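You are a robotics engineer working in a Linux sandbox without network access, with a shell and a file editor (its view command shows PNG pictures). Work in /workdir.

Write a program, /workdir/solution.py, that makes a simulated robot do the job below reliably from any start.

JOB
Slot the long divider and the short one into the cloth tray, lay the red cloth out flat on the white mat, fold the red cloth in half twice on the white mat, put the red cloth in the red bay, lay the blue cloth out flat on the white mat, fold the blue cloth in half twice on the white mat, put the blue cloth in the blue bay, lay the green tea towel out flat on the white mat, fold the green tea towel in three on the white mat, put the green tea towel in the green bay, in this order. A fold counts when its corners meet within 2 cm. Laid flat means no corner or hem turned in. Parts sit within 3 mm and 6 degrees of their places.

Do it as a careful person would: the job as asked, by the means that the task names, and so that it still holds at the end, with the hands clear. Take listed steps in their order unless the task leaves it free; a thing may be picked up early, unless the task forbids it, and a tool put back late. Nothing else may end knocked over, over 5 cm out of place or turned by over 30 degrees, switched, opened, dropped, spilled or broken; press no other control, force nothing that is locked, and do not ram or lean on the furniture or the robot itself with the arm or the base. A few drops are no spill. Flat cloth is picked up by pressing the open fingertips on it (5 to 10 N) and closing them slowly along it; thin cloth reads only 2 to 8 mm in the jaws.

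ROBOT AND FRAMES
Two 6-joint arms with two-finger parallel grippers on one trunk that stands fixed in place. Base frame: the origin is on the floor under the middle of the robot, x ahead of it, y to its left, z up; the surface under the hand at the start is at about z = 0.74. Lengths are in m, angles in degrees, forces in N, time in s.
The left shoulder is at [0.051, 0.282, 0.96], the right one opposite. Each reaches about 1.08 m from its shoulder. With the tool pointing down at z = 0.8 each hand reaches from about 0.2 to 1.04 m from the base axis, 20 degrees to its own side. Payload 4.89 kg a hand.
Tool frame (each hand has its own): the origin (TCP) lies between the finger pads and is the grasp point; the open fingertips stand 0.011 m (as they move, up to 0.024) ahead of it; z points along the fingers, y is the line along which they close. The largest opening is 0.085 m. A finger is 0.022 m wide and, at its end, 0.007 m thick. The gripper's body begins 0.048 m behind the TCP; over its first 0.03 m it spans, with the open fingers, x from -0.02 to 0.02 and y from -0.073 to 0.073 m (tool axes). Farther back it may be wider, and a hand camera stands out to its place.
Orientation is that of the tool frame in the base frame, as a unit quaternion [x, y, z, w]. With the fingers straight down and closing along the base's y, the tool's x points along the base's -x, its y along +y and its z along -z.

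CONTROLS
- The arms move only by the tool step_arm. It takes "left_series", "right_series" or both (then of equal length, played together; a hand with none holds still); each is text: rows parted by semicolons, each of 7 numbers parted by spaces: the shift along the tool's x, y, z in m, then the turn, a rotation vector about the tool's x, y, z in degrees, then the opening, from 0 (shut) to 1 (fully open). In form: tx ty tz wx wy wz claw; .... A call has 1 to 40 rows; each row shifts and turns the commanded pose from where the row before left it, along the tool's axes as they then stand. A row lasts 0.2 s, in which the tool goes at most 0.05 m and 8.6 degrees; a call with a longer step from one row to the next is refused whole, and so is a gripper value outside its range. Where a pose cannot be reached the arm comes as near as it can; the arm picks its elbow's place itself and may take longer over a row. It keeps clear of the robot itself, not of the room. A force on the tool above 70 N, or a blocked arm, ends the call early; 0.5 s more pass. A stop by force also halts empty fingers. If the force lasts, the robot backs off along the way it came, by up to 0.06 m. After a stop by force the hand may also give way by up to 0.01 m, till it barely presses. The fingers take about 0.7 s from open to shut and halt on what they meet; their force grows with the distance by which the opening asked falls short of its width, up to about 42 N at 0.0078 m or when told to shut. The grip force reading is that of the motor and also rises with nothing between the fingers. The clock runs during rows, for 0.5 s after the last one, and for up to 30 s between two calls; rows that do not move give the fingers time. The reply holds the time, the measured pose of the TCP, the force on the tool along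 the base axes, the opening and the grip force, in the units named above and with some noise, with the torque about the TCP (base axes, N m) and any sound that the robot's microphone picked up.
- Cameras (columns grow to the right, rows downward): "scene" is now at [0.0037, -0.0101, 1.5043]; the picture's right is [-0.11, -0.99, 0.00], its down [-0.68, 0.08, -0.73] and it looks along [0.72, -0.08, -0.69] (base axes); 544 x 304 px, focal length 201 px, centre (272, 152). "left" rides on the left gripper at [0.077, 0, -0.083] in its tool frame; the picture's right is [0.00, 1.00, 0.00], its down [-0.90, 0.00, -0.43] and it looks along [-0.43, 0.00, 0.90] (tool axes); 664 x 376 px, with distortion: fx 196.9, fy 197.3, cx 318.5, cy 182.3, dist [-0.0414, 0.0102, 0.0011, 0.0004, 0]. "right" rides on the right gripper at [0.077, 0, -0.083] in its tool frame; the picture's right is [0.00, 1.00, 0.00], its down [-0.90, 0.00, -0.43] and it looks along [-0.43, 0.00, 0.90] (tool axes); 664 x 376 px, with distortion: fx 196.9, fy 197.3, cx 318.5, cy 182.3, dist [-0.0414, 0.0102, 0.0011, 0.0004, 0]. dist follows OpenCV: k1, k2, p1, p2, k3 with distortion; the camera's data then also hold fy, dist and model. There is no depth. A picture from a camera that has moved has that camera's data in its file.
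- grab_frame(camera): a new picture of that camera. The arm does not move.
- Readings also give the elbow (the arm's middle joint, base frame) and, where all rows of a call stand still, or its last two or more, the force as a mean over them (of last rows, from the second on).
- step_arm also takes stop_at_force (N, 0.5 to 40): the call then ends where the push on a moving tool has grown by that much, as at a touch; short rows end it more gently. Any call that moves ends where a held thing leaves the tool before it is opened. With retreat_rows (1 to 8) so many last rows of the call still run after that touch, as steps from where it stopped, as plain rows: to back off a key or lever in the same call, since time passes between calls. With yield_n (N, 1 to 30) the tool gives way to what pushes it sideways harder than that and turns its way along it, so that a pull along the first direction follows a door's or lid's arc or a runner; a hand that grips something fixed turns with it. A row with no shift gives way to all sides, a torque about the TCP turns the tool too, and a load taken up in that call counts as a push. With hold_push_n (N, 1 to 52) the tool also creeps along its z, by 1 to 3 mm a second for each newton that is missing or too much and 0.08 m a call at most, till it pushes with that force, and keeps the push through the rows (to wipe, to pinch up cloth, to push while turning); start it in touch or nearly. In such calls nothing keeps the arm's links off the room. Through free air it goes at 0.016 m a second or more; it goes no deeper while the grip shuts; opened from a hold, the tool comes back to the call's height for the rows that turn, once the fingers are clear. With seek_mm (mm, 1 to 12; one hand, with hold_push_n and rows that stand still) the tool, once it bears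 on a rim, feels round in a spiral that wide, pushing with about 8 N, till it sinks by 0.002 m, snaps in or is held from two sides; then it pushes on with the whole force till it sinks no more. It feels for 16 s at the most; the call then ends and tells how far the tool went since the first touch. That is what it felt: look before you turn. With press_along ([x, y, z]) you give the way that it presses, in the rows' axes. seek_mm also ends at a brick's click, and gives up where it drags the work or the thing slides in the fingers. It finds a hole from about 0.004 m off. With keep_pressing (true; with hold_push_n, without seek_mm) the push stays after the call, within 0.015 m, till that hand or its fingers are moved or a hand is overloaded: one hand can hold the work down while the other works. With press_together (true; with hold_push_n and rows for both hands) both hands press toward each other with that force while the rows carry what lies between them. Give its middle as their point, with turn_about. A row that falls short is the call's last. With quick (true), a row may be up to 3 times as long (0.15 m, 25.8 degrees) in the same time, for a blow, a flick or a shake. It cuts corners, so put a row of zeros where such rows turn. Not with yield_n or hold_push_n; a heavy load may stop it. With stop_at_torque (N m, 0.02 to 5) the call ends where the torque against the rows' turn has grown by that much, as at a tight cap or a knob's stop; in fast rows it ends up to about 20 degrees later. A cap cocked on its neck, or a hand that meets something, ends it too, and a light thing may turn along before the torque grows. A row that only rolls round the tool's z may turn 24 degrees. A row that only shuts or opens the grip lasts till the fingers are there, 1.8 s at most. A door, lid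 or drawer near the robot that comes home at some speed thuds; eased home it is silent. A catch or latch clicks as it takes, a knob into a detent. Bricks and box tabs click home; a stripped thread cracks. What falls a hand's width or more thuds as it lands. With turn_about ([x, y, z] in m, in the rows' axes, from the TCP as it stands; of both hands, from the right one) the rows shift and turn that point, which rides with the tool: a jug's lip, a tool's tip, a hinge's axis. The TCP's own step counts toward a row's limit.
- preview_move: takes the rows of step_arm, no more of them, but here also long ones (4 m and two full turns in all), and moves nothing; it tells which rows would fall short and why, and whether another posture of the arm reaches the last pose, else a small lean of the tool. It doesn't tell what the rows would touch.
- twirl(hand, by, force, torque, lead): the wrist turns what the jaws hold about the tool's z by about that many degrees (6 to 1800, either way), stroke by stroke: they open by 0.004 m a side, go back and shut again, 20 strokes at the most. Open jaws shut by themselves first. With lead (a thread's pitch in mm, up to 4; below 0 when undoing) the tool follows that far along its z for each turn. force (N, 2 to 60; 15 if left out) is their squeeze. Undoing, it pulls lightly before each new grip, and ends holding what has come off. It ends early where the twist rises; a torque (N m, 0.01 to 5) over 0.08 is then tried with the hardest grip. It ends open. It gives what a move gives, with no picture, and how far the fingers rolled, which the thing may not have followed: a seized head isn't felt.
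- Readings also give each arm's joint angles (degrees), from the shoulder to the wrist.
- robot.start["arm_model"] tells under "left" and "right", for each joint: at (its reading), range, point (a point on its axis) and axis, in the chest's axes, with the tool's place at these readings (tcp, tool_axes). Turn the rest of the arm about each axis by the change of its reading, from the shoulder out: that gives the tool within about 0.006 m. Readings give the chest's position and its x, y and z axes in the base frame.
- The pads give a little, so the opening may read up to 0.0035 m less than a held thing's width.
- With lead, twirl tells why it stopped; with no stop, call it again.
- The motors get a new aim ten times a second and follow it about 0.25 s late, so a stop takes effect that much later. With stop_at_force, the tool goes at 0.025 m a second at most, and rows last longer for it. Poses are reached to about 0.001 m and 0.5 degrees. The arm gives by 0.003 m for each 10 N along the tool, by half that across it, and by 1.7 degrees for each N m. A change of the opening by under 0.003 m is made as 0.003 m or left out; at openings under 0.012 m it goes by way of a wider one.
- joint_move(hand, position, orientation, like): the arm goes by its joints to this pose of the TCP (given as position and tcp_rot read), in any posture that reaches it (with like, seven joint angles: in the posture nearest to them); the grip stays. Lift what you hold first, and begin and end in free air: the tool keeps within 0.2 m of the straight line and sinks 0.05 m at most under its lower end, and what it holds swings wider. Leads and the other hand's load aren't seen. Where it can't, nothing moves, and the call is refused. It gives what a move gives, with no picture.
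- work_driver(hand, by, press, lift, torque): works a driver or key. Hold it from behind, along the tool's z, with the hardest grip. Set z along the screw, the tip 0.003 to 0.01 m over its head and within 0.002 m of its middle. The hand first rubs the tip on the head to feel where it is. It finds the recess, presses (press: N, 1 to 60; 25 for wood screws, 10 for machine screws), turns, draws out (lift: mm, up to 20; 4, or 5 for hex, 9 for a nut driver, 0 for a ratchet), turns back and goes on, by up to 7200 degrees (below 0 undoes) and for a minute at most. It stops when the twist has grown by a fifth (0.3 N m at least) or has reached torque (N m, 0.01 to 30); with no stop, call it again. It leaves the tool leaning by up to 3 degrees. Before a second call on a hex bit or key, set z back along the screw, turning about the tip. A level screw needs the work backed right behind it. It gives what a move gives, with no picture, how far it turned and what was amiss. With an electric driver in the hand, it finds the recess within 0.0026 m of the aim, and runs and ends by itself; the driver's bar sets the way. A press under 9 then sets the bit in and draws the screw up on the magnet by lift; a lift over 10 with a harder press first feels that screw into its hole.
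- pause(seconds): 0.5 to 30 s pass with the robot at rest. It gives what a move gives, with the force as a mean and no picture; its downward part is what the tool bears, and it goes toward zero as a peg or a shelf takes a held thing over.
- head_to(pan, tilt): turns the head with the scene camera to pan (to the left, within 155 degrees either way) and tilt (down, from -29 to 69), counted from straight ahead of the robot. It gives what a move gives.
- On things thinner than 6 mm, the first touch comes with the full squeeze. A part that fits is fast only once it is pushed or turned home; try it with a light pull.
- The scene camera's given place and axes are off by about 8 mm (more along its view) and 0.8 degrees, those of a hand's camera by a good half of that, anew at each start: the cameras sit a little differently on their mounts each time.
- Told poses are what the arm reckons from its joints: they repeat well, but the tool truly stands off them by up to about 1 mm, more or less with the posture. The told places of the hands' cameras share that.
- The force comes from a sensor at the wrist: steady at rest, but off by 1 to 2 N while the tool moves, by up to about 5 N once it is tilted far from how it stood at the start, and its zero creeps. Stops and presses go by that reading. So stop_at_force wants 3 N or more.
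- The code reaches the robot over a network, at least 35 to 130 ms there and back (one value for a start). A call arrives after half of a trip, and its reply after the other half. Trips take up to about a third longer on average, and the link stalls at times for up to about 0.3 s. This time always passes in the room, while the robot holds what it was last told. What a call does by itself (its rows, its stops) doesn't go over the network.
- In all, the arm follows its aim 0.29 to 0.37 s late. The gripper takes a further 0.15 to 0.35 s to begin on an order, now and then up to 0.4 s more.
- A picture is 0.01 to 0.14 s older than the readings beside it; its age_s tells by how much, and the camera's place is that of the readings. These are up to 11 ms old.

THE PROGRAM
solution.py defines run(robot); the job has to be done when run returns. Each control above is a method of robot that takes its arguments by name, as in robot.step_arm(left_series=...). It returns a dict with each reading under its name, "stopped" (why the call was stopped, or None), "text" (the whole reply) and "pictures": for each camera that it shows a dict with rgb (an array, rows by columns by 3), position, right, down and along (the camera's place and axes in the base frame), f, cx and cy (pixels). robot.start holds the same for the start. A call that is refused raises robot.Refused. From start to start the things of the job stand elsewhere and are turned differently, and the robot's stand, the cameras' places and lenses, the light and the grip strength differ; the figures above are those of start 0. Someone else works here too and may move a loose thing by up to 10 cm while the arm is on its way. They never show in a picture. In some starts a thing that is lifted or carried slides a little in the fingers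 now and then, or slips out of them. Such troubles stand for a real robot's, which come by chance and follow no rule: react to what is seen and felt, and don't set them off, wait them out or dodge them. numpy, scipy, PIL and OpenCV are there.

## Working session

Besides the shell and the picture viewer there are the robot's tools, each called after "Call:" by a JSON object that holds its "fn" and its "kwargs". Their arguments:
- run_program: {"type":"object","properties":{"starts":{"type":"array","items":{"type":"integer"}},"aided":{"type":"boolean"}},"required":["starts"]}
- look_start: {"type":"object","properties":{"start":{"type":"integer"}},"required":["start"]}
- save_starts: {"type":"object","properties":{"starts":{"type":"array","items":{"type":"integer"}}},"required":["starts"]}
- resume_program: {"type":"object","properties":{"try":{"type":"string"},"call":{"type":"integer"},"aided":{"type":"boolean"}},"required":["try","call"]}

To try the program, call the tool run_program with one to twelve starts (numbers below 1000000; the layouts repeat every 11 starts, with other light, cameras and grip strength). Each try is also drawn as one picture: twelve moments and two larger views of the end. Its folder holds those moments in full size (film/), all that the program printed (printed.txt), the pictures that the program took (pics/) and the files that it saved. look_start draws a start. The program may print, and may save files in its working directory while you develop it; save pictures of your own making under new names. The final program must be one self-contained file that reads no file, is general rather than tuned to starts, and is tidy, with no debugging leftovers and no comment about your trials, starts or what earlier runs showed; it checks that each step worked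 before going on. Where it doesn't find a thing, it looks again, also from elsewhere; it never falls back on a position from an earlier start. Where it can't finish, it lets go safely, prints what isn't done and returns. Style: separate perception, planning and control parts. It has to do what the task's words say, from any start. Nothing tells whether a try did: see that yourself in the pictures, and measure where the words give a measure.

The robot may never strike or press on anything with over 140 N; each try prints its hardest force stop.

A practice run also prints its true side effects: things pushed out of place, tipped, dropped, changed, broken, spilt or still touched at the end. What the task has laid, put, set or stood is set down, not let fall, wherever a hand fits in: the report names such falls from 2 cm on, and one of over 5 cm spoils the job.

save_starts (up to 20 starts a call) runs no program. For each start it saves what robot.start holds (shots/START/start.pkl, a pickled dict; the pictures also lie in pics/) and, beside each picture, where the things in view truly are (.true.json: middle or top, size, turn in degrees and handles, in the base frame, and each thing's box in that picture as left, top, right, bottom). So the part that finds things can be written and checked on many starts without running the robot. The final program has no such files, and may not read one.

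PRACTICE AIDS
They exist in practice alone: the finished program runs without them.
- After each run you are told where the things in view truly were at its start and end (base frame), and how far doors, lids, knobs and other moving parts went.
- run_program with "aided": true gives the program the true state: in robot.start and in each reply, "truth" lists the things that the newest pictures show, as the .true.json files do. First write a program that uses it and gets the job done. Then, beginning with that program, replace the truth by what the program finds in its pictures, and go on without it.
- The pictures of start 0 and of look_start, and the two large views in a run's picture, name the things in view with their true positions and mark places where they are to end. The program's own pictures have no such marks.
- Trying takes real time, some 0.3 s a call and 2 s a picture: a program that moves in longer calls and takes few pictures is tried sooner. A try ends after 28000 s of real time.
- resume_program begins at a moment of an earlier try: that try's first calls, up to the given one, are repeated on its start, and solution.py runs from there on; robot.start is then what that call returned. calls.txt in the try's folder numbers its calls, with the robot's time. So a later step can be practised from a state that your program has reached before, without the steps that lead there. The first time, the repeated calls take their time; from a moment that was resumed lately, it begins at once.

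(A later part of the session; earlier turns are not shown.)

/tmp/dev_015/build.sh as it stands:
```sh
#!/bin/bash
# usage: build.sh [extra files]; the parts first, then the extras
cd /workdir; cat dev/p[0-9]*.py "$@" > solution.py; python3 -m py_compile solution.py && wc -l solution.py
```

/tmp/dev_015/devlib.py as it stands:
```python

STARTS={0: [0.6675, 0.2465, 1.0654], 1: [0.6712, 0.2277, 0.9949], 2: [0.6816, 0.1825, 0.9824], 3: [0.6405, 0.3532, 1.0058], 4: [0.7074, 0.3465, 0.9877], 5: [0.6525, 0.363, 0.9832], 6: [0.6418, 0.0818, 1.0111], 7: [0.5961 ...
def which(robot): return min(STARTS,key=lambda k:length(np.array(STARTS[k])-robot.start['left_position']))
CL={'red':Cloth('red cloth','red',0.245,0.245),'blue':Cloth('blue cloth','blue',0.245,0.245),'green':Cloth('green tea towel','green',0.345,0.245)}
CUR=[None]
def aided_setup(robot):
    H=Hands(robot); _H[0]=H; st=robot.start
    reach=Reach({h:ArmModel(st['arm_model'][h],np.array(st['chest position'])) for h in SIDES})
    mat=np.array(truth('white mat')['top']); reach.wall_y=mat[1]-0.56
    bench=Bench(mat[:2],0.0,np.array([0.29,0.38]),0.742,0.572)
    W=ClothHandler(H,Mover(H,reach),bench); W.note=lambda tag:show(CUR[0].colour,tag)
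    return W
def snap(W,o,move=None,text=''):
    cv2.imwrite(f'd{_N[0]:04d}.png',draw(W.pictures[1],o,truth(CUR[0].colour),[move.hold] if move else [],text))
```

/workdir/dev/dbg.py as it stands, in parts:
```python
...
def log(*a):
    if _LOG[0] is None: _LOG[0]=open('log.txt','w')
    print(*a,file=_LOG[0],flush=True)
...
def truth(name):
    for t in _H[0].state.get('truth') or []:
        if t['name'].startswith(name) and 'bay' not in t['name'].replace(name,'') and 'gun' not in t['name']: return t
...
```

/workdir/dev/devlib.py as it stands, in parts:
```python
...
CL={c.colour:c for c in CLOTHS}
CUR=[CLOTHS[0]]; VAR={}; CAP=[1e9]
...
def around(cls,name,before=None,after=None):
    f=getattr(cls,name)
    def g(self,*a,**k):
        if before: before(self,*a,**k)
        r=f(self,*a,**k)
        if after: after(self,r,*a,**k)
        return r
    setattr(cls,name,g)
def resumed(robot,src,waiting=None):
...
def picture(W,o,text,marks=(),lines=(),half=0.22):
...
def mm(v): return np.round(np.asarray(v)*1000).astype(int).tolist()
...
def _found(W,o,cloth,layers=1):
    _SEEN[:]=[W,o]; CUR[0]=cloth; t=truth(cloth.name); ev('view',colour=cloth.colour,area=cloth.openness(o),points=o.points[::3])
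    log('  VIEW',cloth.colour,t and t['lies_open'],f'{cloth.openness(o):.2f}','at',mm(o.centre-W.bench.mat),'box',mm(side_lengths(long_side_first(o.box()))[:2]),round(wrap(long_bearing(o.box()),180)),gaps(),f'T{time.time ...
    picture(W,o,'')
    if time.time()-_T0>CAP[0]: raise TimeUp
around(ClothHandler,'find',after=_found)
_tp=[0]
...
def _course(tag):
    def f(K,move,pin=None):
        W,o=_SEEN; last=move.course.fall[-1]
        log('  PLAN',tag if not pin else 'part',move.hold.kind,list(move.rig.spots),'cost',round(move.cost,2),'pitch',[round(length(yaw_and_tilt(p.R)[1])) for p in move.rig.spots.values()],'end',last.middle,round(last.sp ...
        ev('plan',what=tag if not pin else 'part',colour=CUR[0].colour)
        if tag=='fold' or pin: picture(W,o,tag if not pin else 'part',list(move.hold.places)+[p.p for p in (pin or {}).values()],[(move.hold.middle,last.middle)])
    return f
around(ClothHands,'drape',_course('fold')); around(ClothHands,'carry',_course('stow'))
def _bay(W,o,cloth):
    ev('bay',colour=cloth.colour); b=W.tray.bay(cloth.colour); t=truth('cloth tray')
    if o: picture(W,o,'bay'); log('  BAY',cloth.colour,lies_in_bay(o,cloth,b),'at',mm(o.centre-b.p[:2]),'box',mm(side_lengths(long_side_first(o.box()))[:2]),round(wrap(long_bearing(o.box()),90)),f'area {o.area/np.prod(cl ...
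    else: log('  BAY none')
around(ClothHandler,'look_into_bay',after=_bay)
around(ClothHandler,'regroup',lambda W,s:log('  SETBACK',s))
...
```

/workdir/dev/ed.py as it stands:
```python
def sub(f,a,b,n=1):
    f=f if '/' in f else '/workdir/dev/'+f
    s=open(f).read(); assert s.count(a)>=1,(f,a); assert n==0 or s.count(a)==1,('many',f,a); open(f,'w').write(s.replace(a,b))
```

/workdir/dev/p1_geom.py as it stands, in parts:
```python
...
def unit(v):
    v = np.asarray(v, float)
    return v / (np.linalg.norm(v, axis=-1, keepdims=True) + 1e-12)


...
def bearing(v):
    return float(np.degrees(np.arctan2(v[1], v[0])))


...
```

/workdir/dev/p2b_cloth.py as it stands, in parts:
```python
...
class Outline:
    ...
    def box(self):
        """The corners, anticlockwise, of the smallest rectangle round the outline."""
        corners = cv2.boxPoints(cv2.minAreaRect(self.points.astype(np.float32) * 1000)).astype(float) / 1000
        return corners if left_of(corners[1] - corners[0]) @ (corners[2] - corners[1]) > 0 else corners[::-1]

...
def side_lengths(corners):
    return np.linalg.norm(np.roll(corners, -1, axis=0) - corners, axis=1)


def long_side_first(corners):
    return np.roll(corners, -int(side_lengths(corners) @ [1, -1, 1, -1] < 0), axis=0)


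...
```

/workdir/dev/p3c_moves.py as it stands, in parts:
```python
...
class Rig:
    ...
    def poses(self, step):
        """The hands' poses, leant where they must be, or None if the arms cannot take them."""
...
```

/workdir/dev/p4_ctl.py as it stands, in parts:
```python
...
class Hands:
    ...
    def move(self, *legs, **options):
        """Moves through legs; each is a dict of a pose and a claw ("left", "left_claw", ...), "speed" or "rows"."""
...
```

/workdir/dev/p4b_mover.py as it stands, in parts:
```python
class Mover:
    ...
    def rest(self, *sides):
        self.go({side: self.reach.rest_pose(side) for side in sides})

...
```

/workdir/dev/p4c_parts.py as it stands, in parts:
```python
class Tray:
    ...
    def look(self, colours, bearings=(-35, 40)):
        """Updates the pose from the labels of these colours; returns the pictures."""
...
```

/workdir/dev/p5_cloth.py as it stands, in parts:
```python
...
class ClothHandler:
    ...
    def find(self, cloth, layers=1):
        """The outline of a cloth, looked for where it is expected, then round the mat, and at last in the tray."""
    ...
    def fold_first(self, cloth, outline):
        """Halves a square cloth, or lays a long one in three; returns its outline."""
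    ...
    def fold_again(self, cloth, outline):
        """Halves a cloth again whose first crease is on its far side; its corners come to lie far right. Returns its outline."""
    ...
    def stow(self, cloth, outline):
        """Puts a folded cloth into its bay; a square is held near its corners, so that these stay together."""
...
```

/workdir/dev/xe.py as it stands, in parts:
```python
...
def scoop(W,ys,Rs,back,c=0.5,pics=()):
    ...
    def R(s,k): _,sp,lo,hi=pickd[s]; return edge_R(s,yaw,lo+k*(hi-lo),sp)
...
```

```bash
cd /workdir; cat dev/p3d_strategy.py dev/p4_ctl.py dev/p4b_mover.py dev/p3_plan.py
```

```text
# --- Spreading -----------------------------------------------------------------------

NEARLY_FLAT, FLAT = 0.78, 0.93      # shares of a cloth's area that its outline covers
HEM_DRAWS = {0: 0.0, 25: 0.7, -25: 0.7, -90: 0.9, 90: 1.0, 180: 1.0}
CORNER_DRAWS = {-90: 0.0, -60: 0.3, -120: 0.3, 90: 0.5, 0: 0.8}


class Spreading:
    """Chooses, round by round, what is done next to a cloth that does not yet lie flat in its place."""

    def __init__(self, planner, cloth, chance):
        self.planner, self.cloth, self.chance = planner, cloth, chance
        self.history = []       # how open the cloth lay in each round
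        self.stale = 0          # rounds since it last lay more open
        self.set_down = []      # where the hands last let go of it
        self.missed = []        # where pinches have caught nothing since then
        self.layered = False    # whether a hand then held several layers
        self.remedies = []      # (kind, bearing) of what was tried on its flaws since then
        self.flawed = np.inf    # the summed depth of those flaws
        self.shifts = 0

    def lifted(self, places, layered):
        self.set_down, self.layered = places, layered
        self.missed, self.remedies, self.flawed, self.shifts = [], [], np.inf, 0

    def next_step(self, outline, others):
        """A Move, Comb or Slide, or None if the cloth lies flat in its place; others are the other cloths' outlines."""
        cloth, planner, openness = self.cloth, self.planner, self.cloth.openness(outline)
        self.stale = 0 if openness > max(self.history[-3:], default=0.0) + 0.03 else self.stale + 1
        self.history.append(openness)
        corners = outline.quad()
        askew, centre = planner.askew(corners, cloth), planner.place_for(cloth)
        if openness < NEARLY_FLAT or (abs(askew) > 30 and not cloth.square):
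            return self.lift(outline, others)
        leeway = np.interp(sum(past > FLAT - 0.03 for past in self.history), [6, 16], [0, 0.007])
        flaws = find_flaws(outline, cloth.size, leeway)
        flat = not flaws and openness > FLAT - 4 * leeway
        astray = max(abs(askew) / 8, length(corners.mean(axis=0) - centre) / 0.018)
        if astray > (1 if flat else 3) and self.shifts < 3:
            self.shifts += 1
            return planner.shifting(corners, centre, askew) or self.lift(outline, others)
        if flat and astray < 2:
            return None
        return self.remedy(outline, flaws) or self.lift(outline, others)

    def remedy(self, outline, flaws):
        """A way not yet tried to undo the deepest flaws while the cloth stays on the table, or None."""
        flawed = sum(flaw.depth for flaw in flaws)
        if flawed < self.flawed - 0.01:
            self.remedies, self.flawed = self.remedies[-1:], flawed
        flaws = sorted(flaws, key=lambda flaw: -flaw.depth * (1.5 if flaw.kind == "corner" else 1.0))
        for flaw, kind in ((flaw, kind) for some in (flaws[:1], flaws[1:2]) for kind in ("comb", "overhang") for flaw in some):
            facing = bearing(flaw.outward)
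            if len(self.remedies) >= 4 or any(kind == k and abs(wrap(facing - b)) < 35 for k, b in self.remedies):
                continue
            if kind == "comb":
                step = self.planner.combing(outline, flaw, self.comb_press(flaw))
            else:
                step = self.planner.overhanging(outline.quad(), self.cloth, flaw)
            if step:
                self.remedies.append((kind, facing))
                if kind == "overhang":
                    self.remedies = [(k, b + step.spin) for k, b in self.remedies]
                return step
        return None

    def comb_press(self, flaw):
        return -3.0 if flaw.kind == "corner" else 1.5

    def holds(self, outline, others):
        """The holds worth trying; the longer the cloth has not opened, the more chance has a say in their promise."""
        cloth, openness = self.cloth, self.history[-1]
        heaped = openness < 0.33 or not self.planner.bench.on_mat(outline.centre, 0.02)
        pinch = DEEP_PINCH if len(self.missed) > 1 else HEM_PINCH
        if self.layered and self.stale and not self.missed and self.chance.random() < 0.5:
            pinch = TOP_PINCH
        holds = corner_holds(outline, cloth, 1.0 if heaped else 0.02 * (1 + self.stale * (openness < NEARLY_FLAT)))
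        holds += hem_holds(outline, cloth, pinch) if self.set_down or not heaped else []
        for hold in holds:
            def among(places):
                return [any(length(place - other) < 0.04 for other in places) for place in hold.places]

            hold.promise *= 0.15 ** all(among(self.set_down)) * 0.5 ** sum(among(self.missed))
            room = min((length(place - other.nearest(place)) for place in hold.places for other in others), default=1.0)
            hold.promise *= np.interp(room, [0.03, 0.06], [0.05, 1.0])
            hold.promise *= 0.5 if openness > NEARLY_FLAT and hold.drop > cloth.size[1] else 1.0
            hold.promise *= np.exp(self.chance.normal(0, 0.1 + 0.1 * min(self.stale, 8)))
        return sorted(holds, key=lambda hold: -hold.promise)

    def courses(self, hold, outline):
        draws = HEM_DRAWS if hold.kind == "hem" else CORNER_DRAWS
        return list(self.planner.laying(hold, outline.centre, self.planner.place_for(self.cloth), draws))

    def lift(self, outline, others):
        """The Move that promises most for lifting the cloth and laying it out anew."""
        best, worth = None, 0.0
        for hold in self.holds(outline, others):
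            if hold.promise <= worth:
                break
            move = self.planner.fit(hold, self.courses(hold, outline), tries=2)
            if move and hold.promise * np.exp(-0.3 * move.cost) > worth:
                best, worth = move, hold.promise * np.exp(-0.3 * move.cost)
        if best is None:
            raise Setback(f"no hold on the {self.cloth.name} is within reach")
        return best

# ======================================================================================
# Control
# ======================================================================================

ROW_SHIFT, ROW_TURN, ROW_TIME, MAX_ROWS = 0.048, 8.4, 0.2, 40
ARM_STIFFNESS = 3300.0      # N for each m that the tool is pressed down


class Hands:
    """The two arms: turns poses into rows, plays them and keeps the newest readings."""

    def __init__(self, robot):
        self.robot = robot
        self.state = dict(robot.start)
        self.claw = {s: min(1.0, self.opening(s) / MAX_OPENING) for s in SIDES}
        self.mount = {s: None for s in SIDES}

    def pose(self, side):
        return Pose(np.array(self.state[side + "_position"], float),
                    Rotation.from_quat(self.state[side + "_tcp_rot"]).as_matrix())

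    def poses(self):
        return {side: self.pose(side) for side in SIDES}

    def opening(self, side):
        return float(self.state[side + "_opening"])

    def force(self, side):
        return np.array(self.state[side + "_force"], float)

    def torque(self, side):
        return np.array(self.state[side + "_ft_torque"], float)

    def call(self, control, **arguments):
        try:
            reply = getattr(self.robot, control)(**arguments)
        except self.robot.Refused as refusal:
            raise Setback(f"the robot refused a move: {refusal}") from None
        self.state.update(reply)
        return reply

    def look(self, camera):
        return Picture(self.call("grab_frame", camera=camera)["pictures"][camera], self.mount.get(camera))

    def wait(self, seconds):
        self.call("pause", seconds=seconds)

    def play(self, tracks, **options):
        """Plays, for each hand, a list of (pose, claw) with one entry a row; returns why it stopped, or None."""
        rows = {}
        for side, track in tracks.items():
            here, rows[side] = self.pose(side), []
            for pose, claw in track:
                step = here.inverse() @ pose
                spin = Rotation.from_matrix(step.R).as_rotvec(degrees=True)
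                rows[side].append(" ".join(f"{v:.5f}" for v in (*step.p, *spin, np.clip(claw, 0, 1))))
                here = pose
        count = len(next(iter(rows.values())))
        for first in range(0, count, MAX_ROWS):
            series = {side + "_series": "; ".join(r[first:first + MAX_ROWS]) for side, r in rows.items()}
            reply = self.call("step_arm", **series, **options)
            for side, track in tracks.items():
                self.claw[side] = track[min(first + MAX_ROWS, count) - 1][1]
            if reply["stopped"]:
                return reply["stopped"]
        return None

    def move(self, *legs, **options):
        """Moves through legs; each is a dict of a pose and a claw ("left", "left_claw", ...), "speed" or "rows"."""
        sides = [s for s in SIDES if any(s in leg or s + "_claw" in leg for leg in legs)]
        here = {s: (self.pose(s), self.claw[s]) for s in sides}
        tracks = {s: [] for s in sides}
        stride = 2.9 if options.get("quick") else 1.0
        for leg in legs:
            goal = {s: (leg.get(s, here[s][0]), leg.get(s + "_claw", here[s][1])) for s in sides}
            shift = min(ROW_SHIFT * stride, leg.get("speed", 1.0) * ROW_TIME)
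            count = max(leg.get("rows", 1), *(int(np.ceil(max(
                length(goal[s][0].p - here[s][0].p) / shift,
                here[s][0].angle_to(goal[s][0]) / (ROW_TURN * stride)))) for s in sides))
            for s in sides:
                (a, claw_a), (b, claw_b) = here[s], goal[s]
                tracks[s] += [(a.towards(b, k / count), claw_a + (claw_b - claw_a) * k / count)
                              for k in range(1, count + 1)]
            here = goal
        return self.play(tracks, **options)

    def nudge(self, steps, **options):
        """Plays, for each hand, rows of (shift in the base frame, claw), counted from the commanded pose."""
        tracks = {}
        for side, rows in steps.items():
            shifts = np.cumsum([shift for shift, _ in rows], axis=0)
            tracks[side] = [(self.pose(side).shifted(shift), claw) for shift, (_, claw) in zip(shifts, rows)]
        return self.play(tracks, **options)


class Mover:
    """Planned motion of the hands through free air."""

    def __init__(self, hands, reach):
        self.hands, self.reach = hands, reach

    def legs(self, goal, start=None, **extra):
        points = self.reach.route(start or self.hands.poses(), goal)
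        if points is None:
            raise Setback("there is no free way for the hands")
        return [dict(point, **extra) for point in points]

    def go(self, goal, settle=False, **extra):
        stopped = self.hands.move(*self.legs(goal, **extra), *[dict(rows=2)] * settle)
        if stopped:
            raise Setback(f"a move was cut short: {stopped}")

    def rest(self, *sides):
        self.go({side: self.reach.rest_pose(side) for side in sides})

    def look_at(self, side, target, bearings, **how):
        """A list with a picture of the target from this hand, or an empty one if it has no place to look from."""
        pose = self.reach.viewpoint(side, target, bearings, self.hands.pose(other_side(side)), **how)
        if pose is None:
            return []
        self.go({side: pose}, settle=True, **{side + "_claw": 1.0})
        return [self.hands.look(side)]

    def touch(self, spots, claw, slack=0.0):
        """Brings the fingertips down on their spots, whose height may be off by slack; returns how hard each hand then presses."""
        hands, still = self.hands, np.zeros(3)
        above = {s: self.reach.lean(s, pose.backed(0.05).raised(0.04), 0.004) or pose.backed(0.05) for s, pose in spots.items()}
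        if len(spots) == 1:
            self.rest(other_side(*spots))
        hands.move(*self.legs(above, **{s + "_claw": claw for s in spots}), {s: p.backed(0.05) for s, p in spots.items()},
                   dict({s: p.raised(0.012 + slack) for s, p in spots.items()}, speed=0.12), dict(rows=4))
        zero = {s: hands.force(s)[2] for s in spots}
        sink = {s: spots[s].p - hands.pose(s).p + (slack + 0.0001) * UP for s in spots}
        for _ in range(5 + int(2000 * slack)):
            hands.nudge({s: [(0.7 * sink[s], claw), (0.3 * sink[s], claw)] + [(still, claw)] * 3 for s in spots})
            push = {s: hands.force(s)[2] - zero[s] for s in spots}
            sink = {s: -0.001 * UP * (push[s] < 1.0) for s in spots}
            if min(push.values()) >= 1.0:
                break
        return push


def mat_views(hands, mover, bench):
    """Pictures of the mat from several sides and heights, for each hand."""
    reach, views = mover.reach, {side: [] for side in SIDES}
    mover.rest("left")
    for side in SIDES[::-1]:
        base = reach.arms[side].base[:2]
        out = unit(bench.mat - base)
        radius = min(length(bench.mat - base) - 0.02, 0.82)
        for yaw, height, tilt, back, aside in ((-115, 0.30, 0, 0, 0), (-45, 0.13, 0, 0, -0.12), (-20, 0.15, 0, 0, 0.12),
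                                               (20, 0.26, 28, 0.1, 0), (115, 0.2, 0, 0, 0)):
            place = at_height(base + (radius - back) * out + [0, aside], bench.mat_z + height)
            pose = reach.lean(side, Pose(place, tilted(reach.outward(side, place) + yaw, tilt * out)))
            if pose:
                mover.go({side: pose}, settle=True, **{side + "_claw": 1.0})
                views[side].append(hands.look(side))
        mover.rest(side)
    return views


def survey(hands, mover):
    """Finds the mat from high above, then calibrates the hands' cameras on it; returns the Bench."""
    for aside in (None, 0.0, -0.12, 0.12):
        if aside is not None:
            mover.go({side: Pose(np.array([0.55, aside + y, 1.1]), tool_down(0)) for side, y in zip(SIDES, (0.15, -0.2))})
        bench = find_mat([hands.look(side) for side in SIDES])
        if bench is None:
            continue
        mover.reach.wall_y = bench.mat[1] - WALL_FROM_MAT
        mounts, bench, misfit = calibrate(mat_views(hands, mover, bench), bench)
        if misfit < 0.001:
            hands.mount = mounts
            mover.reach.wall_y = bench.mat[1] - WALL_FROM_MAT
            return bench
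    raise Setback("the white mat was not found")

# ======================================================================================
# Planning
# ======================================================================================

def swung(tilt):
    """The turn that swings fingers which point down by the level vector tilt (degrees)."""
    return Rotation.from_rotvec([tilt[1], -tilt[0], 0], degrees=True).as_matrix()


def tilted(yaw, tilt):
    return swung(tilt) @ tool_down(yaw)


def yaw_and_tilt(R):
    tilt = unit(R[:2, 2]) * np.degrees(np.arccos(np.clip(-R[2, 2], -1, 1)))
    return bearing(-(swung(-tilt) @ R)[:, 0]), tilt


class Reach:
    """Finds poses and ways that the arms can take without meeting each other or the side wall."""

    def __init__(self, arms):
        self.arms = arms
        self.wall_y = -np.inf

    def outward(self, side, p):
        """The bearing of the arm's plane when its hand is over this place."""
        arm = self.arms[side]
        out = (np.asarray(p) - arm.base[:len(p)])[:2]
        return bearing(out) - np.degrees(np.arcsin(np.clip(arm.offset / length(out), -1, 1)))

    def rest_pose(self, side):
        return Pose(np.array([0.48, 0.36 if side == "left" else max(-0.36, self.wall_y + 0.22), 1.02]), tool_down(0))

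    def wall_gap(self, posture):
        return float((posture.balls[5:, 1] - posture.radii[5:]).min() - self.wall_y)

    def fits(self, side, pose, slack=0.006):
        posture = self.arms[side].posture(pose)
        return (posture.slack >= slack and -61 <= posture.wrist_pitch <= 268 and posture.wrist_bend >= 22
                and abs(posture.wrist_roll) <= 169 and self.wall_gap(posture) >= 0.004)

    def lean(self, side, pose, slack=0.012):
        """The pose leant by the least that lets the arm take it, or None."""
        yaw, tilt = yaw_and_tilt(pose.R)
        far = 72 * unit((pose.p - self.arms[side].base)[:2])
        for _ in range(50):
            pose = Pose(pose.p, tilted(yaw, tilt))
            if self.fits(side, pose, slack):
                return pose
            posture = self.arms[side].posture(pose)
            tilt = tilt + 2.0 * (unit(far - tilt) if posture.slack < slack or posture.wrist_bend < 22 else np.array([0, -1]))
            if length(tilt) > 80:
                break
        return None

    def apart(self, poses):
        return gap_between(*(self.arms[s].posture(poses[s]) for s in SIDES))

    def blend(self, side, a, b, share):
        """A pose between two others that keeps the wrist inside its range of roll."""
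        (yaw_a, tilt_a), (yaw_b, tilt_b) = yaw_and_tilt(a.R), yaw_and_tilt(b.R)
        out_a, out_b = self.outward(side, a.p), self.outward(side, b.p)
        yaw_a, yaw_b = out_a + wrap(yaw_a - out_a), out_b + wrap(yaw_b - out_b)
        return Pose(a.p + share * (b.p - a.p), tilted(yaw_a + share * (yaw_b - yaw_a), tilt_a + share * (tilt_b - tilt_a)))

    def way(self, start, goal, clearance=0.0):
        """Way points for the hands in goal from the poses in start, leant where they must be; None if there is no way."""
        count = 1
        for side in goal:
            samples = [self.blend(side, start[side], goal[side], k / 4) for k in range(5)]
            swing = sum(a.angle_to(b) for a, b in zip(samples, samples[1:]))
            count = max(count, int(np.ceil(max(swing / 24, length(goal[side].p - start[side].p) / 0.09))))
        clearance = min(clearance, self.apart(start) - 0.004, self.apart({**start, **goal}) - 0.004)
        points = []
        for k in range(1, count):
            poses = {s: self.lean(s, self.blend(s, start[s], goal[s], k / count), 0.006) for s in goal}
            if None in poses.values() or self.apart({**start, **poses}) < clearance:
                return None
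            points.append(poses)
        return points + [dict(goal)]

    def turns(self, start, goal, clearance):
        """A way for both hands together, else for one after the other."""
        points = self.way(start, goal, clearance)
        for first, second in itertools.permutations(goal, 2):
            if points is None:
                half = {**start, first: goal[first]}
                if self.apart(half) >= clearance:
                    parts = self.way(start, {first: goal[first]}, clearance), self.way(half, {second: goal[second]}, clearance)
                    points = None if None in parts else parts[0] + parts[1]
        return points

    def drawn_back(self, poses, distance):
        """The poses lifted and drawn towards their own shoulders."""
        back = {}
        for side, pose in poses.items():
            home = self.arms[side].base[:2] * [1, 1.3] + [0.25, 0]
            xy = pose.p[:2] + min(distance, length(home - pose.p[:2]) - 0.15) * unit(home - pose.p[:2])
            back[side] = self.lean(side, Pose(at_height(xy, max(pose.p[2], 0.92)), pose.R)) or pose
        return back

    def route(self, start, goal, clearance=0.015):
        """A way from start to goal: straight if that is free, else by way of places nearer the shoulders."""
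        points = self.turns(start, goal, clearance)
        for distance in (0.12, 0.25):
            if points is None:
                stops = [start, self.drawn_back(start, distance), self.drawn_back({**start, **goal}, distance), {**start, **goal}]
                parts = [self.turns(a, b, clearance) for a, b in zip(stops, stops[1:])]
                points = None if None in parts else sum(parts, [])
        return points

    def clear_above(self, side, pose, z):
        """Whether all of the arm but its fingertips stays above this height."""
        posture = self.arms[side].posture(pose)
        return (posture.balls[5:-1, 2] - posture.radii[5:-1]).min() > z

    def viewpoint(self, side, target, bearings, other, distance=0.24, steepness=55):
        """A pose whose camera looks down on the target along the first of these bearings that can be had, or None."""
        for extra, flatter, yaw in itertools.product((0.0, 0.06, 0.14), (0, 10, 20), bearings):
            R = tool_down(yaw, max(0.0, 90 - steepness + flatter - 16))
            sight = tool_down(yaw, 90 - steepness + flatter)[:, 2]
            pose = Pose(target - (distance + extra) * sight - R @ CAMERA_PLACE, R)
            if (self.fits(side, pose, 0.012) and self.clear_above(side, pose, TABLE_Z + 0.1)
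                    and pose.p[2] > TABLE_Z + 0.09 and self.apart({side: pose, other_side(side): other}) > 0.035):
                return pose
        return None
```

```bash
cd /workdir; cat dev/dbg.py dev/xv.py dev/xc.py dev/x19.py; grep -n "def corners_log" -A14 dev/xe.py; cat dev/l.sh dev/ed.py
```

```text
# ---- development only ----
import time, pickle, traceback
np.set_printoptions(precision=3,suppress=True,linewidth=200)
_LOG=[None]; _N=[0]; _T0=time.time(); _H=[None]
def log(*a):
    if _LOG[0] is None: _LOG[0]=open('log.txt','w')
    print(*a,file=_LOG[0],flush=True)
_call0=Hands.call
_ARMS={}
def _gap(H):
    if not _ARMS: _ARMS.update({h:ArmModel(H.robot.start['arm_model'][h],np.array(H.robot.start['chest position'])) for h in SIDES})
    a,b=(_ARMS[h].posture(H.pose(h)) for h in SIDES); d=np.linalg.norm(a.balls[:,None]-b.balls[None],axis=2)-a.radii[:,None]-b.radii[None]
    return f"GAP {d.min():.3f} {tuple(int(i) for i in np.unravel_index(d.argmin(),d.shape))}" if d.min()<0.04 else ''
_EV=[None]
def ev(name_,**k):
    if _EV[0] is None: _EV[0]=open('events.pkl','wb')
    pickle.dump(dict(k,ev=name_,n=_N[0],poses={h:(p.p,p.R) for h,p in _H[0].poses().items()},open={h:_H[0].opening(h) for h in SIDES},truth=_H[0].state.get('truth')),_EV[0]); _EV[0].flush()
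def _call(self,control,**k):
    _H[0]=self
    t=time.time(); c=self.state['clock']; r=_call0(self,control,**k); _N[0]+=1
    s=self.state
    extra=[l for l in r['text'].split('\n') if not l.startswith(('clock','left_','right_','chest','head','left joints','right joints','taken','hardest','stops so'))]
    log(f"[{_N[0]}] {control} {k.get('camera','')} {time.time()-t:.0f}s t={s['clock']}",
        *[f"{h[0]}:{np.array(s[h+'_position'])} o={s[h+'_opening']} F={s[h+'_force']}" for h in SIDES if h+'_series' in k],' | '.join(extra)[:230],_gap(self))
    if control=='grab_frame':
        d=dict(r['pictures'][k['camera']]); rgb=d.pop('rgb')
        cv2.imwrite(f"g{_N[0]:04d}_{k['camera']}.png",rgb[...,::-1])
        m=self.mount.get(k['camera'])
        pickle.dump(dict(cam=d,truth=r.get('truth'),mount=None if m is None else (m.p,m.R),state={a:b for a,b in s.items() if a.startswith(SIDES)}),open(f"g{_N[0]:04d}_{k['camera']}.pkl",'wb'))
    return r
Hands.call=_call
def truth(name):
    for t in _H[0].state.get('truth') or []:
        if t['name'].startswith(name) and 'bay' not in t['name'].replace(name,'') and 'gun' not in t['name']: return t
def show(name,tag=''):
    t=truth(name); ev(tag,colour=name)
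    if t is None: return
    c=np.array(t['own_corners']); log('    *',tag,name,'open',t['lies_open'],c.tolist(),'sides',np.linalg.norm(c-np.roll(c,-1,0),axis=1),'top',t['top_z'])
    return c

# variants under test
_rel0=ClothHands.release
def _release(self,move):
    H=self.hands; S=list(move.rig.spots)
    if VAR.get('rel')!='unpinch' or move.hold.kind!='hem': return _rel0(self,move)
    d=at_height(unit(move.course.fall[-1].middle-move.course.fall[-2].middle),0); P={s:H.pose(s).raised(-0.007) for s in S}
    H.move(P,dict(rows=1),{s+'_claw':0.12 for s in S},dict({s:P[s].shifted(0.02*d).raised(-0.002) for s in S},**{s+'_claw':0.6 for s in S},rows=4),dict(rows=1),{s:P[s].shifted(0.02*d).backed(0.06) for s in S})
ClothHands.release=_release
_co0=Spreading.courses
def _courses(self,hold,outline):
    cs=_co0(self,hold,outline)
    if hold.kind=='hem' and self.chance.random()<0.4:
        cs+=list(self.planner.laying(Hold(hold.kind,hold.places,-hold.outward,hold.drop,hold.pinch),outline.centre,self.planner.place_for(self.cloth),{0:0.2}))
    return cs
Spreading.courses=_courses
Spreading.comb_press=lambda self,flaw:pick(-3.0,1.5)
CAP[0]=3600
SRC='031_start7'
def run(robot):
    W=resumed(robot,SRC); C=CL['red']; W.expected=W.bench.mat
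    try:
        W.mover.rest('left'); W.tray.look(['red','blue','green'])
        o=W.find(C); strip_fold(W,o,C)
        o=W.find(C,2); corners_log(W,o,'f1'); q=o.quad(); e,f=side_facing(q,np.array([1,0]))
        slide_to(W,o,wrap(-long_bearing(q),180),over=0.024,place=e-0.045*f)
        o=W.find(C,2); corners_log(W,o,'turn'); edge_fold(W,o,SIDES,pics=['left'])
        o=W.find(C,4); corners_log(W,o,'f2'); q=o.quad()
        slide_to(W,o,wrap(-long_bearing(q),90),over=0.024,along=0)
        o=W.find(C,4); corners_log(W,o,'slid'); edge_stow(W,o,C); corners_log(W,W.look_into_bay(C),'bay')
    except Exception: log(traceback.format_exc())
    log('real',time.time()-_T0)
87:def corners_log(W,o,tag):
88-    c=np.array(truth(CUR[0].name)['own_corners']); d=c[:,None]-c[None]; D2=np.linalg.norm(d[...,:2],axis=2); D3=np.linalg.norm(d,axis=2); q=o.box(); s=''
89-    for p in c:
90-        j=np.argmin(np.linalg.norm(q-p[:2],axis=1)); u=unit(q[(j+1)%4]-q[j]); v=unit(q[j-1]-q[j])
91-        if abs(u[0])<0.7: u,v=v,u
92-        s+=f' [{(p[:2]-q[j])@u*1000:.0f} {(p[:2]-q[j])@v*1000:.0f} z{1000*(p[2]-0.742):.0f}]'
93-    m=D2<0.11; log('  RES',tag,_N[0],'max2',mm(D2[m].max()),'max3',mm(D3[m].max()),s,'box',mm(side_lengths(long_side_first(q))[:2]))
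#!/bin/bash
cd /workdir; d=$(ls -d runs/* | tail -1); echo $d; cut -c1-${1:-230} $d/log.txt | grep -a -v -E '(step_arm|grab_frame).*  $|grab_frame' 
def sub(f,a,b,n=1):
    f=f if '/' in f else '/workdir/dev/'+f
    s=open(f).read(); assert s.count(a)>=1,(f,a); assert n==0 or s.count(a)==1,('many',f,a); open(f,'w').write(s.replace(a,b))
```

```bash
cd /workdir; cat > /tmp/e.py <<'EOF'
exec(open('/workdir/dev/ed.py').read())
sub('devlib.py',"around(ClothHands,'drape',_course('fold')); around(ClothHands,'carry',_course('stow'))",
"""around(ClothHands,'drape',_course('fold')); around(ClothHands,'part',_course('part'))
def corners_log(o,tag):
    t=truth(CUR[0].name)
    if not t or not o: return
    c=np.array(t['own_corners']); d=c[:,None]-c[None]; D2=np.linalg.norm(d[...,:2],axis=2); D3=np.linalg.norm(d,axis=2); q=o.box(); s=''
    for p in c:
        j=np.argmin(np.linalg.norm(q-p[:2],axis=1)); u=unit(q[(j+1)%4]-q[j]); v=unit(q[j-1]-q[j])
        if abs(u[0])<0.7: u,v=v,u
        s+=f' [{(p[:2]-q[j])@u*1000:.0f} {(p[:2]-q[j])@v*1000:.0f} z{1000*(p[2]-0.742):.0f}]'
    m=D2<0.11; log('  RES',tag,CUR[0].colour,_N[0],'max2',mm(D2[m].max()),'max3',mm(D3[m].max()),s,'box',mm(side_lengths(long_side_first(q))[:2]))
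def _scoop(K,ok,move):
    log('  SCOOP',list(move.approach[0]),'ok' if ok else 'MISSED')
def _scoop0(K,move):
    log('  PLAN edge',{s[0]:(round(float(np.degrees(np.arcsin(-p.R[2,2])))),round(bearing(p.R[:,2]))) for s,p in move.scoop[-1].items()},'end',{s[0]:(p.p,round(float(np.degrees(np.arccos(-p.R[2,2])))),round(bearing(p.R[:,2]))) for s,p in move.course[-1].items()})
around(ClothHands,'scoop_and_lay',_scoop0,_scoop)
around(ClothHands,'slide',lambda K,s:log('  PLAN slide',s.side,round(s.spin),mm(s.poses[-1].p-s.poses[0].p)))""")
sub('devlib.py',"    picture(W,o,'')\n","    picture(W,o,'')\n    if layers>1: corners_log(o,f'L{layers}')\n")
sub('devlib.py',"    else: log('  BAY none')","    else: log('  BAY none')\n    corners_log(o,'bay')")
EOF
python3 /tmp/e.py
cat > dev/x21.py <<'EOF'
SRC='031_start7'
def run(robot):
    W=resumed(robot,SRC); C=CL['red']; W.expected=W.bench.mat
    try:
        W.mover.rest('left'); W.tray.look(['red','blue','green'])
        o=W.fold_first(C,W.find(C)); o=W.fold_again(C,o); W.stow(C,o)
    except Exception: log(traceback.format_exc())
    log('real',time.time()-_T0)
EOF
dev/build.sh dev/dbg.py dev/devlib.py dev/x21.py
```

```text
2860 solution.py
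```

Call:
{"fn": "resume_program", "kwargs": {"try": "031_start7", "call": 179, "aided": true}}

```text
start 7: the program ran to its end; ended at 516 s after 56 calls; force stops 0; side effects: none; picture: runs/037_start7/film.png
truly, at the start (base frame, m): long divider middle [1.073, 0.195, 0.765], turned 78.0 degrees; short divider middle [0.93, 0.202, 0.771], turned -92.0 degrees; red cloth middle [0.732, 0.199, 0.759], its own corners [[0.698, 0.301, 0.741], [0.682, 0.187, 0.745], [0.708, 0.09, 0.743], [0.753, 0.208, 0.795]], 26% lying open; white mat top [0.74, -0.08, 0.742], turned -90.0 degrees; red bay top [0.692, -0.37, 0.744], turned -90.0 degrees; blue cloth middle [0.834, 0.211, 0.757], its own corners [[0.847, 0.188, 0.741], [0.799, 0.135, 0.75], [0.885, 0.243, 0.766], [0.883, 0.247, 0.741]], 18% lying open; blue bay top [0.692, -0.53, 0.744], turned -90.0 degrees; green tea towel middle [0.708, 0.374, 0.757], its own corners [[0.766, 0.448, 0.751], [0.744, 0.371, 0.741], [0.686, 0.29, 0.748], [0.659, 0.414, 0.741]], 21% lying open; green bay top [0.851, -0.45, 0.744], turned -90.0 degrees
truly, at the end (base frame, m): long divider middle [0.774, -0.448, 0.769], turned -90.0 degrees; short divider middle [0.692, -0.448, 0.769], turned 0.0 degrees; red cloth middle [0.693, -0.365, 0.749], its own corners [[0.635, -0.311, 0.765], [0.636, -0.308, 0.75], [0.634, -0.306, 0.747], [0.642, -0.304, 0.747]], 26% lying open; white mat top [0.74, -0.08, 0.742], turned -90.0 degrees; red bay top [0.692, -0.368, 0.744], turned -90.0 degrees; blue cloth middle [0.834, 0.211, 0.757], its own corners [[0.847, 0.188, 0.741], [0.799, 0.135, 0.75], [0.886, 0.243, 0.765], [0.883, 0.248, 0.741]], 18% lying open; blue bay top [0.693, -0.528, 0.744], turned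 -90.0 degrees; green tea towel middle [0.708, 0.374, 0.757], its own corners [[0.766, 0.448, 0.751], [0.744, 0.371, 0.741], [0.687, 0.29, 0.745], [0.659, 0.414, 0.741]], 21% lying open; green bay top [0.852, -0.448, 0.744], turned -90.0 degrees; cloth tray middle [0.77, -0.448, 0.757], turned -90.0 degrees; red tape gun middle [0.764, 0.554, 0.769], turned 10.0 degrees
```

```bash
cd /workdir; dev/l.sh 260; ls runs/037_start7/d*.png
```

```text
runs/037_start7
  VIEW red 0.96 0.95 at [6, -11] box [246, 244] -87 true [224, 238, 224, 242] z [13, 16, 1, 6] top 16 T12
  PLAN fold crease ['left', 'right'] cost 0.2 pitch [0, 0] end [ 0.74  -0.091] 0 [-50, -1]
    pinch crease {'l': 2.9, 'r': 2.5} 
  VIEW red 0.51 0.48 at [-66, -14] box [253, 122] -90 true [28, 236, 11, 245] z [1, 21, 13, 12] top 21 T65
  RES L2 red 17 max2 20 max3 28  [5 -2 z1] [11 17 z21] [6 -0 z13] [11 10 z12] box [253, 122]
  PLAN slide right 90 [-5, 44, 0]
  VIEW red 0.5 0.48 at [-67, 30] box [251, 121] 0 true [31, 240, 10, 235] z [-22, 9, 13, 13] top 18 T92
  RES L2 red 26 max2 10 max3 31  [5 0 z-22] [7 4 z9] [4 7 z13] [14 10 z13] box [251, 121]
  PLAN edge {'l': (10, -15), 'r': (19, 16)} end {'l': (array([ 0.788, -0.003,  0.779]), 29, -148), 'r': (array([ 0.798, -0.096,  0.779]), 33, 152)}
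  SCOOP ['left', 'right'] ok
  VIEW red 0.26 0.26 at [4, 28] box [128, 126] 5 true [17, 3, 9, 22] z [21, 5, 3, 3] top 21 T136
  RES L4 red 34 max2 12 max3 22  [4 4 z21] [8 3 z5] [6 2 z3] [16 0 z3] box [128, 126]
  PLAN slide right 175 [-135, 0, 0]
  VIEW red 0.27 0.26 at [-127, 31] box [127, 124] 0 true [15, 4, 9, 20] z [14, 0, -3, -1] top 18 T178
  RES L4 red 42 max2 14 max3 20  [1 4 z14] [7 3 z0] [5 2 z-3] [14 0 z-1] box [127, 124]
  PLAN edge {'r': (10, 0)} end {'r': (array([ 0.643, -0.343,  0.783]), 30, 0)}
  SCOOP ['right'] ok
  BAY red True at [2, 1] box [127, 126] -1 area 1.05 true [15, 4, 8, 21] z [23, 8, 5, 5] top 23 tray err [0, 1]
  RES bay red 56 max2 10 max3 21  [3 9 z23] [4 6 z8] [2 4 z5] [10 2 z5] box [127, 126]
real 239.80439591407776
runs/037_start7/d0008.png
runs/037_start7/d0017.png
runs/037_start7/d0026.png
runs/037_start7/d0034.png
runs/037_start7/d0042.png
runs/037_start7/d0056.png
```

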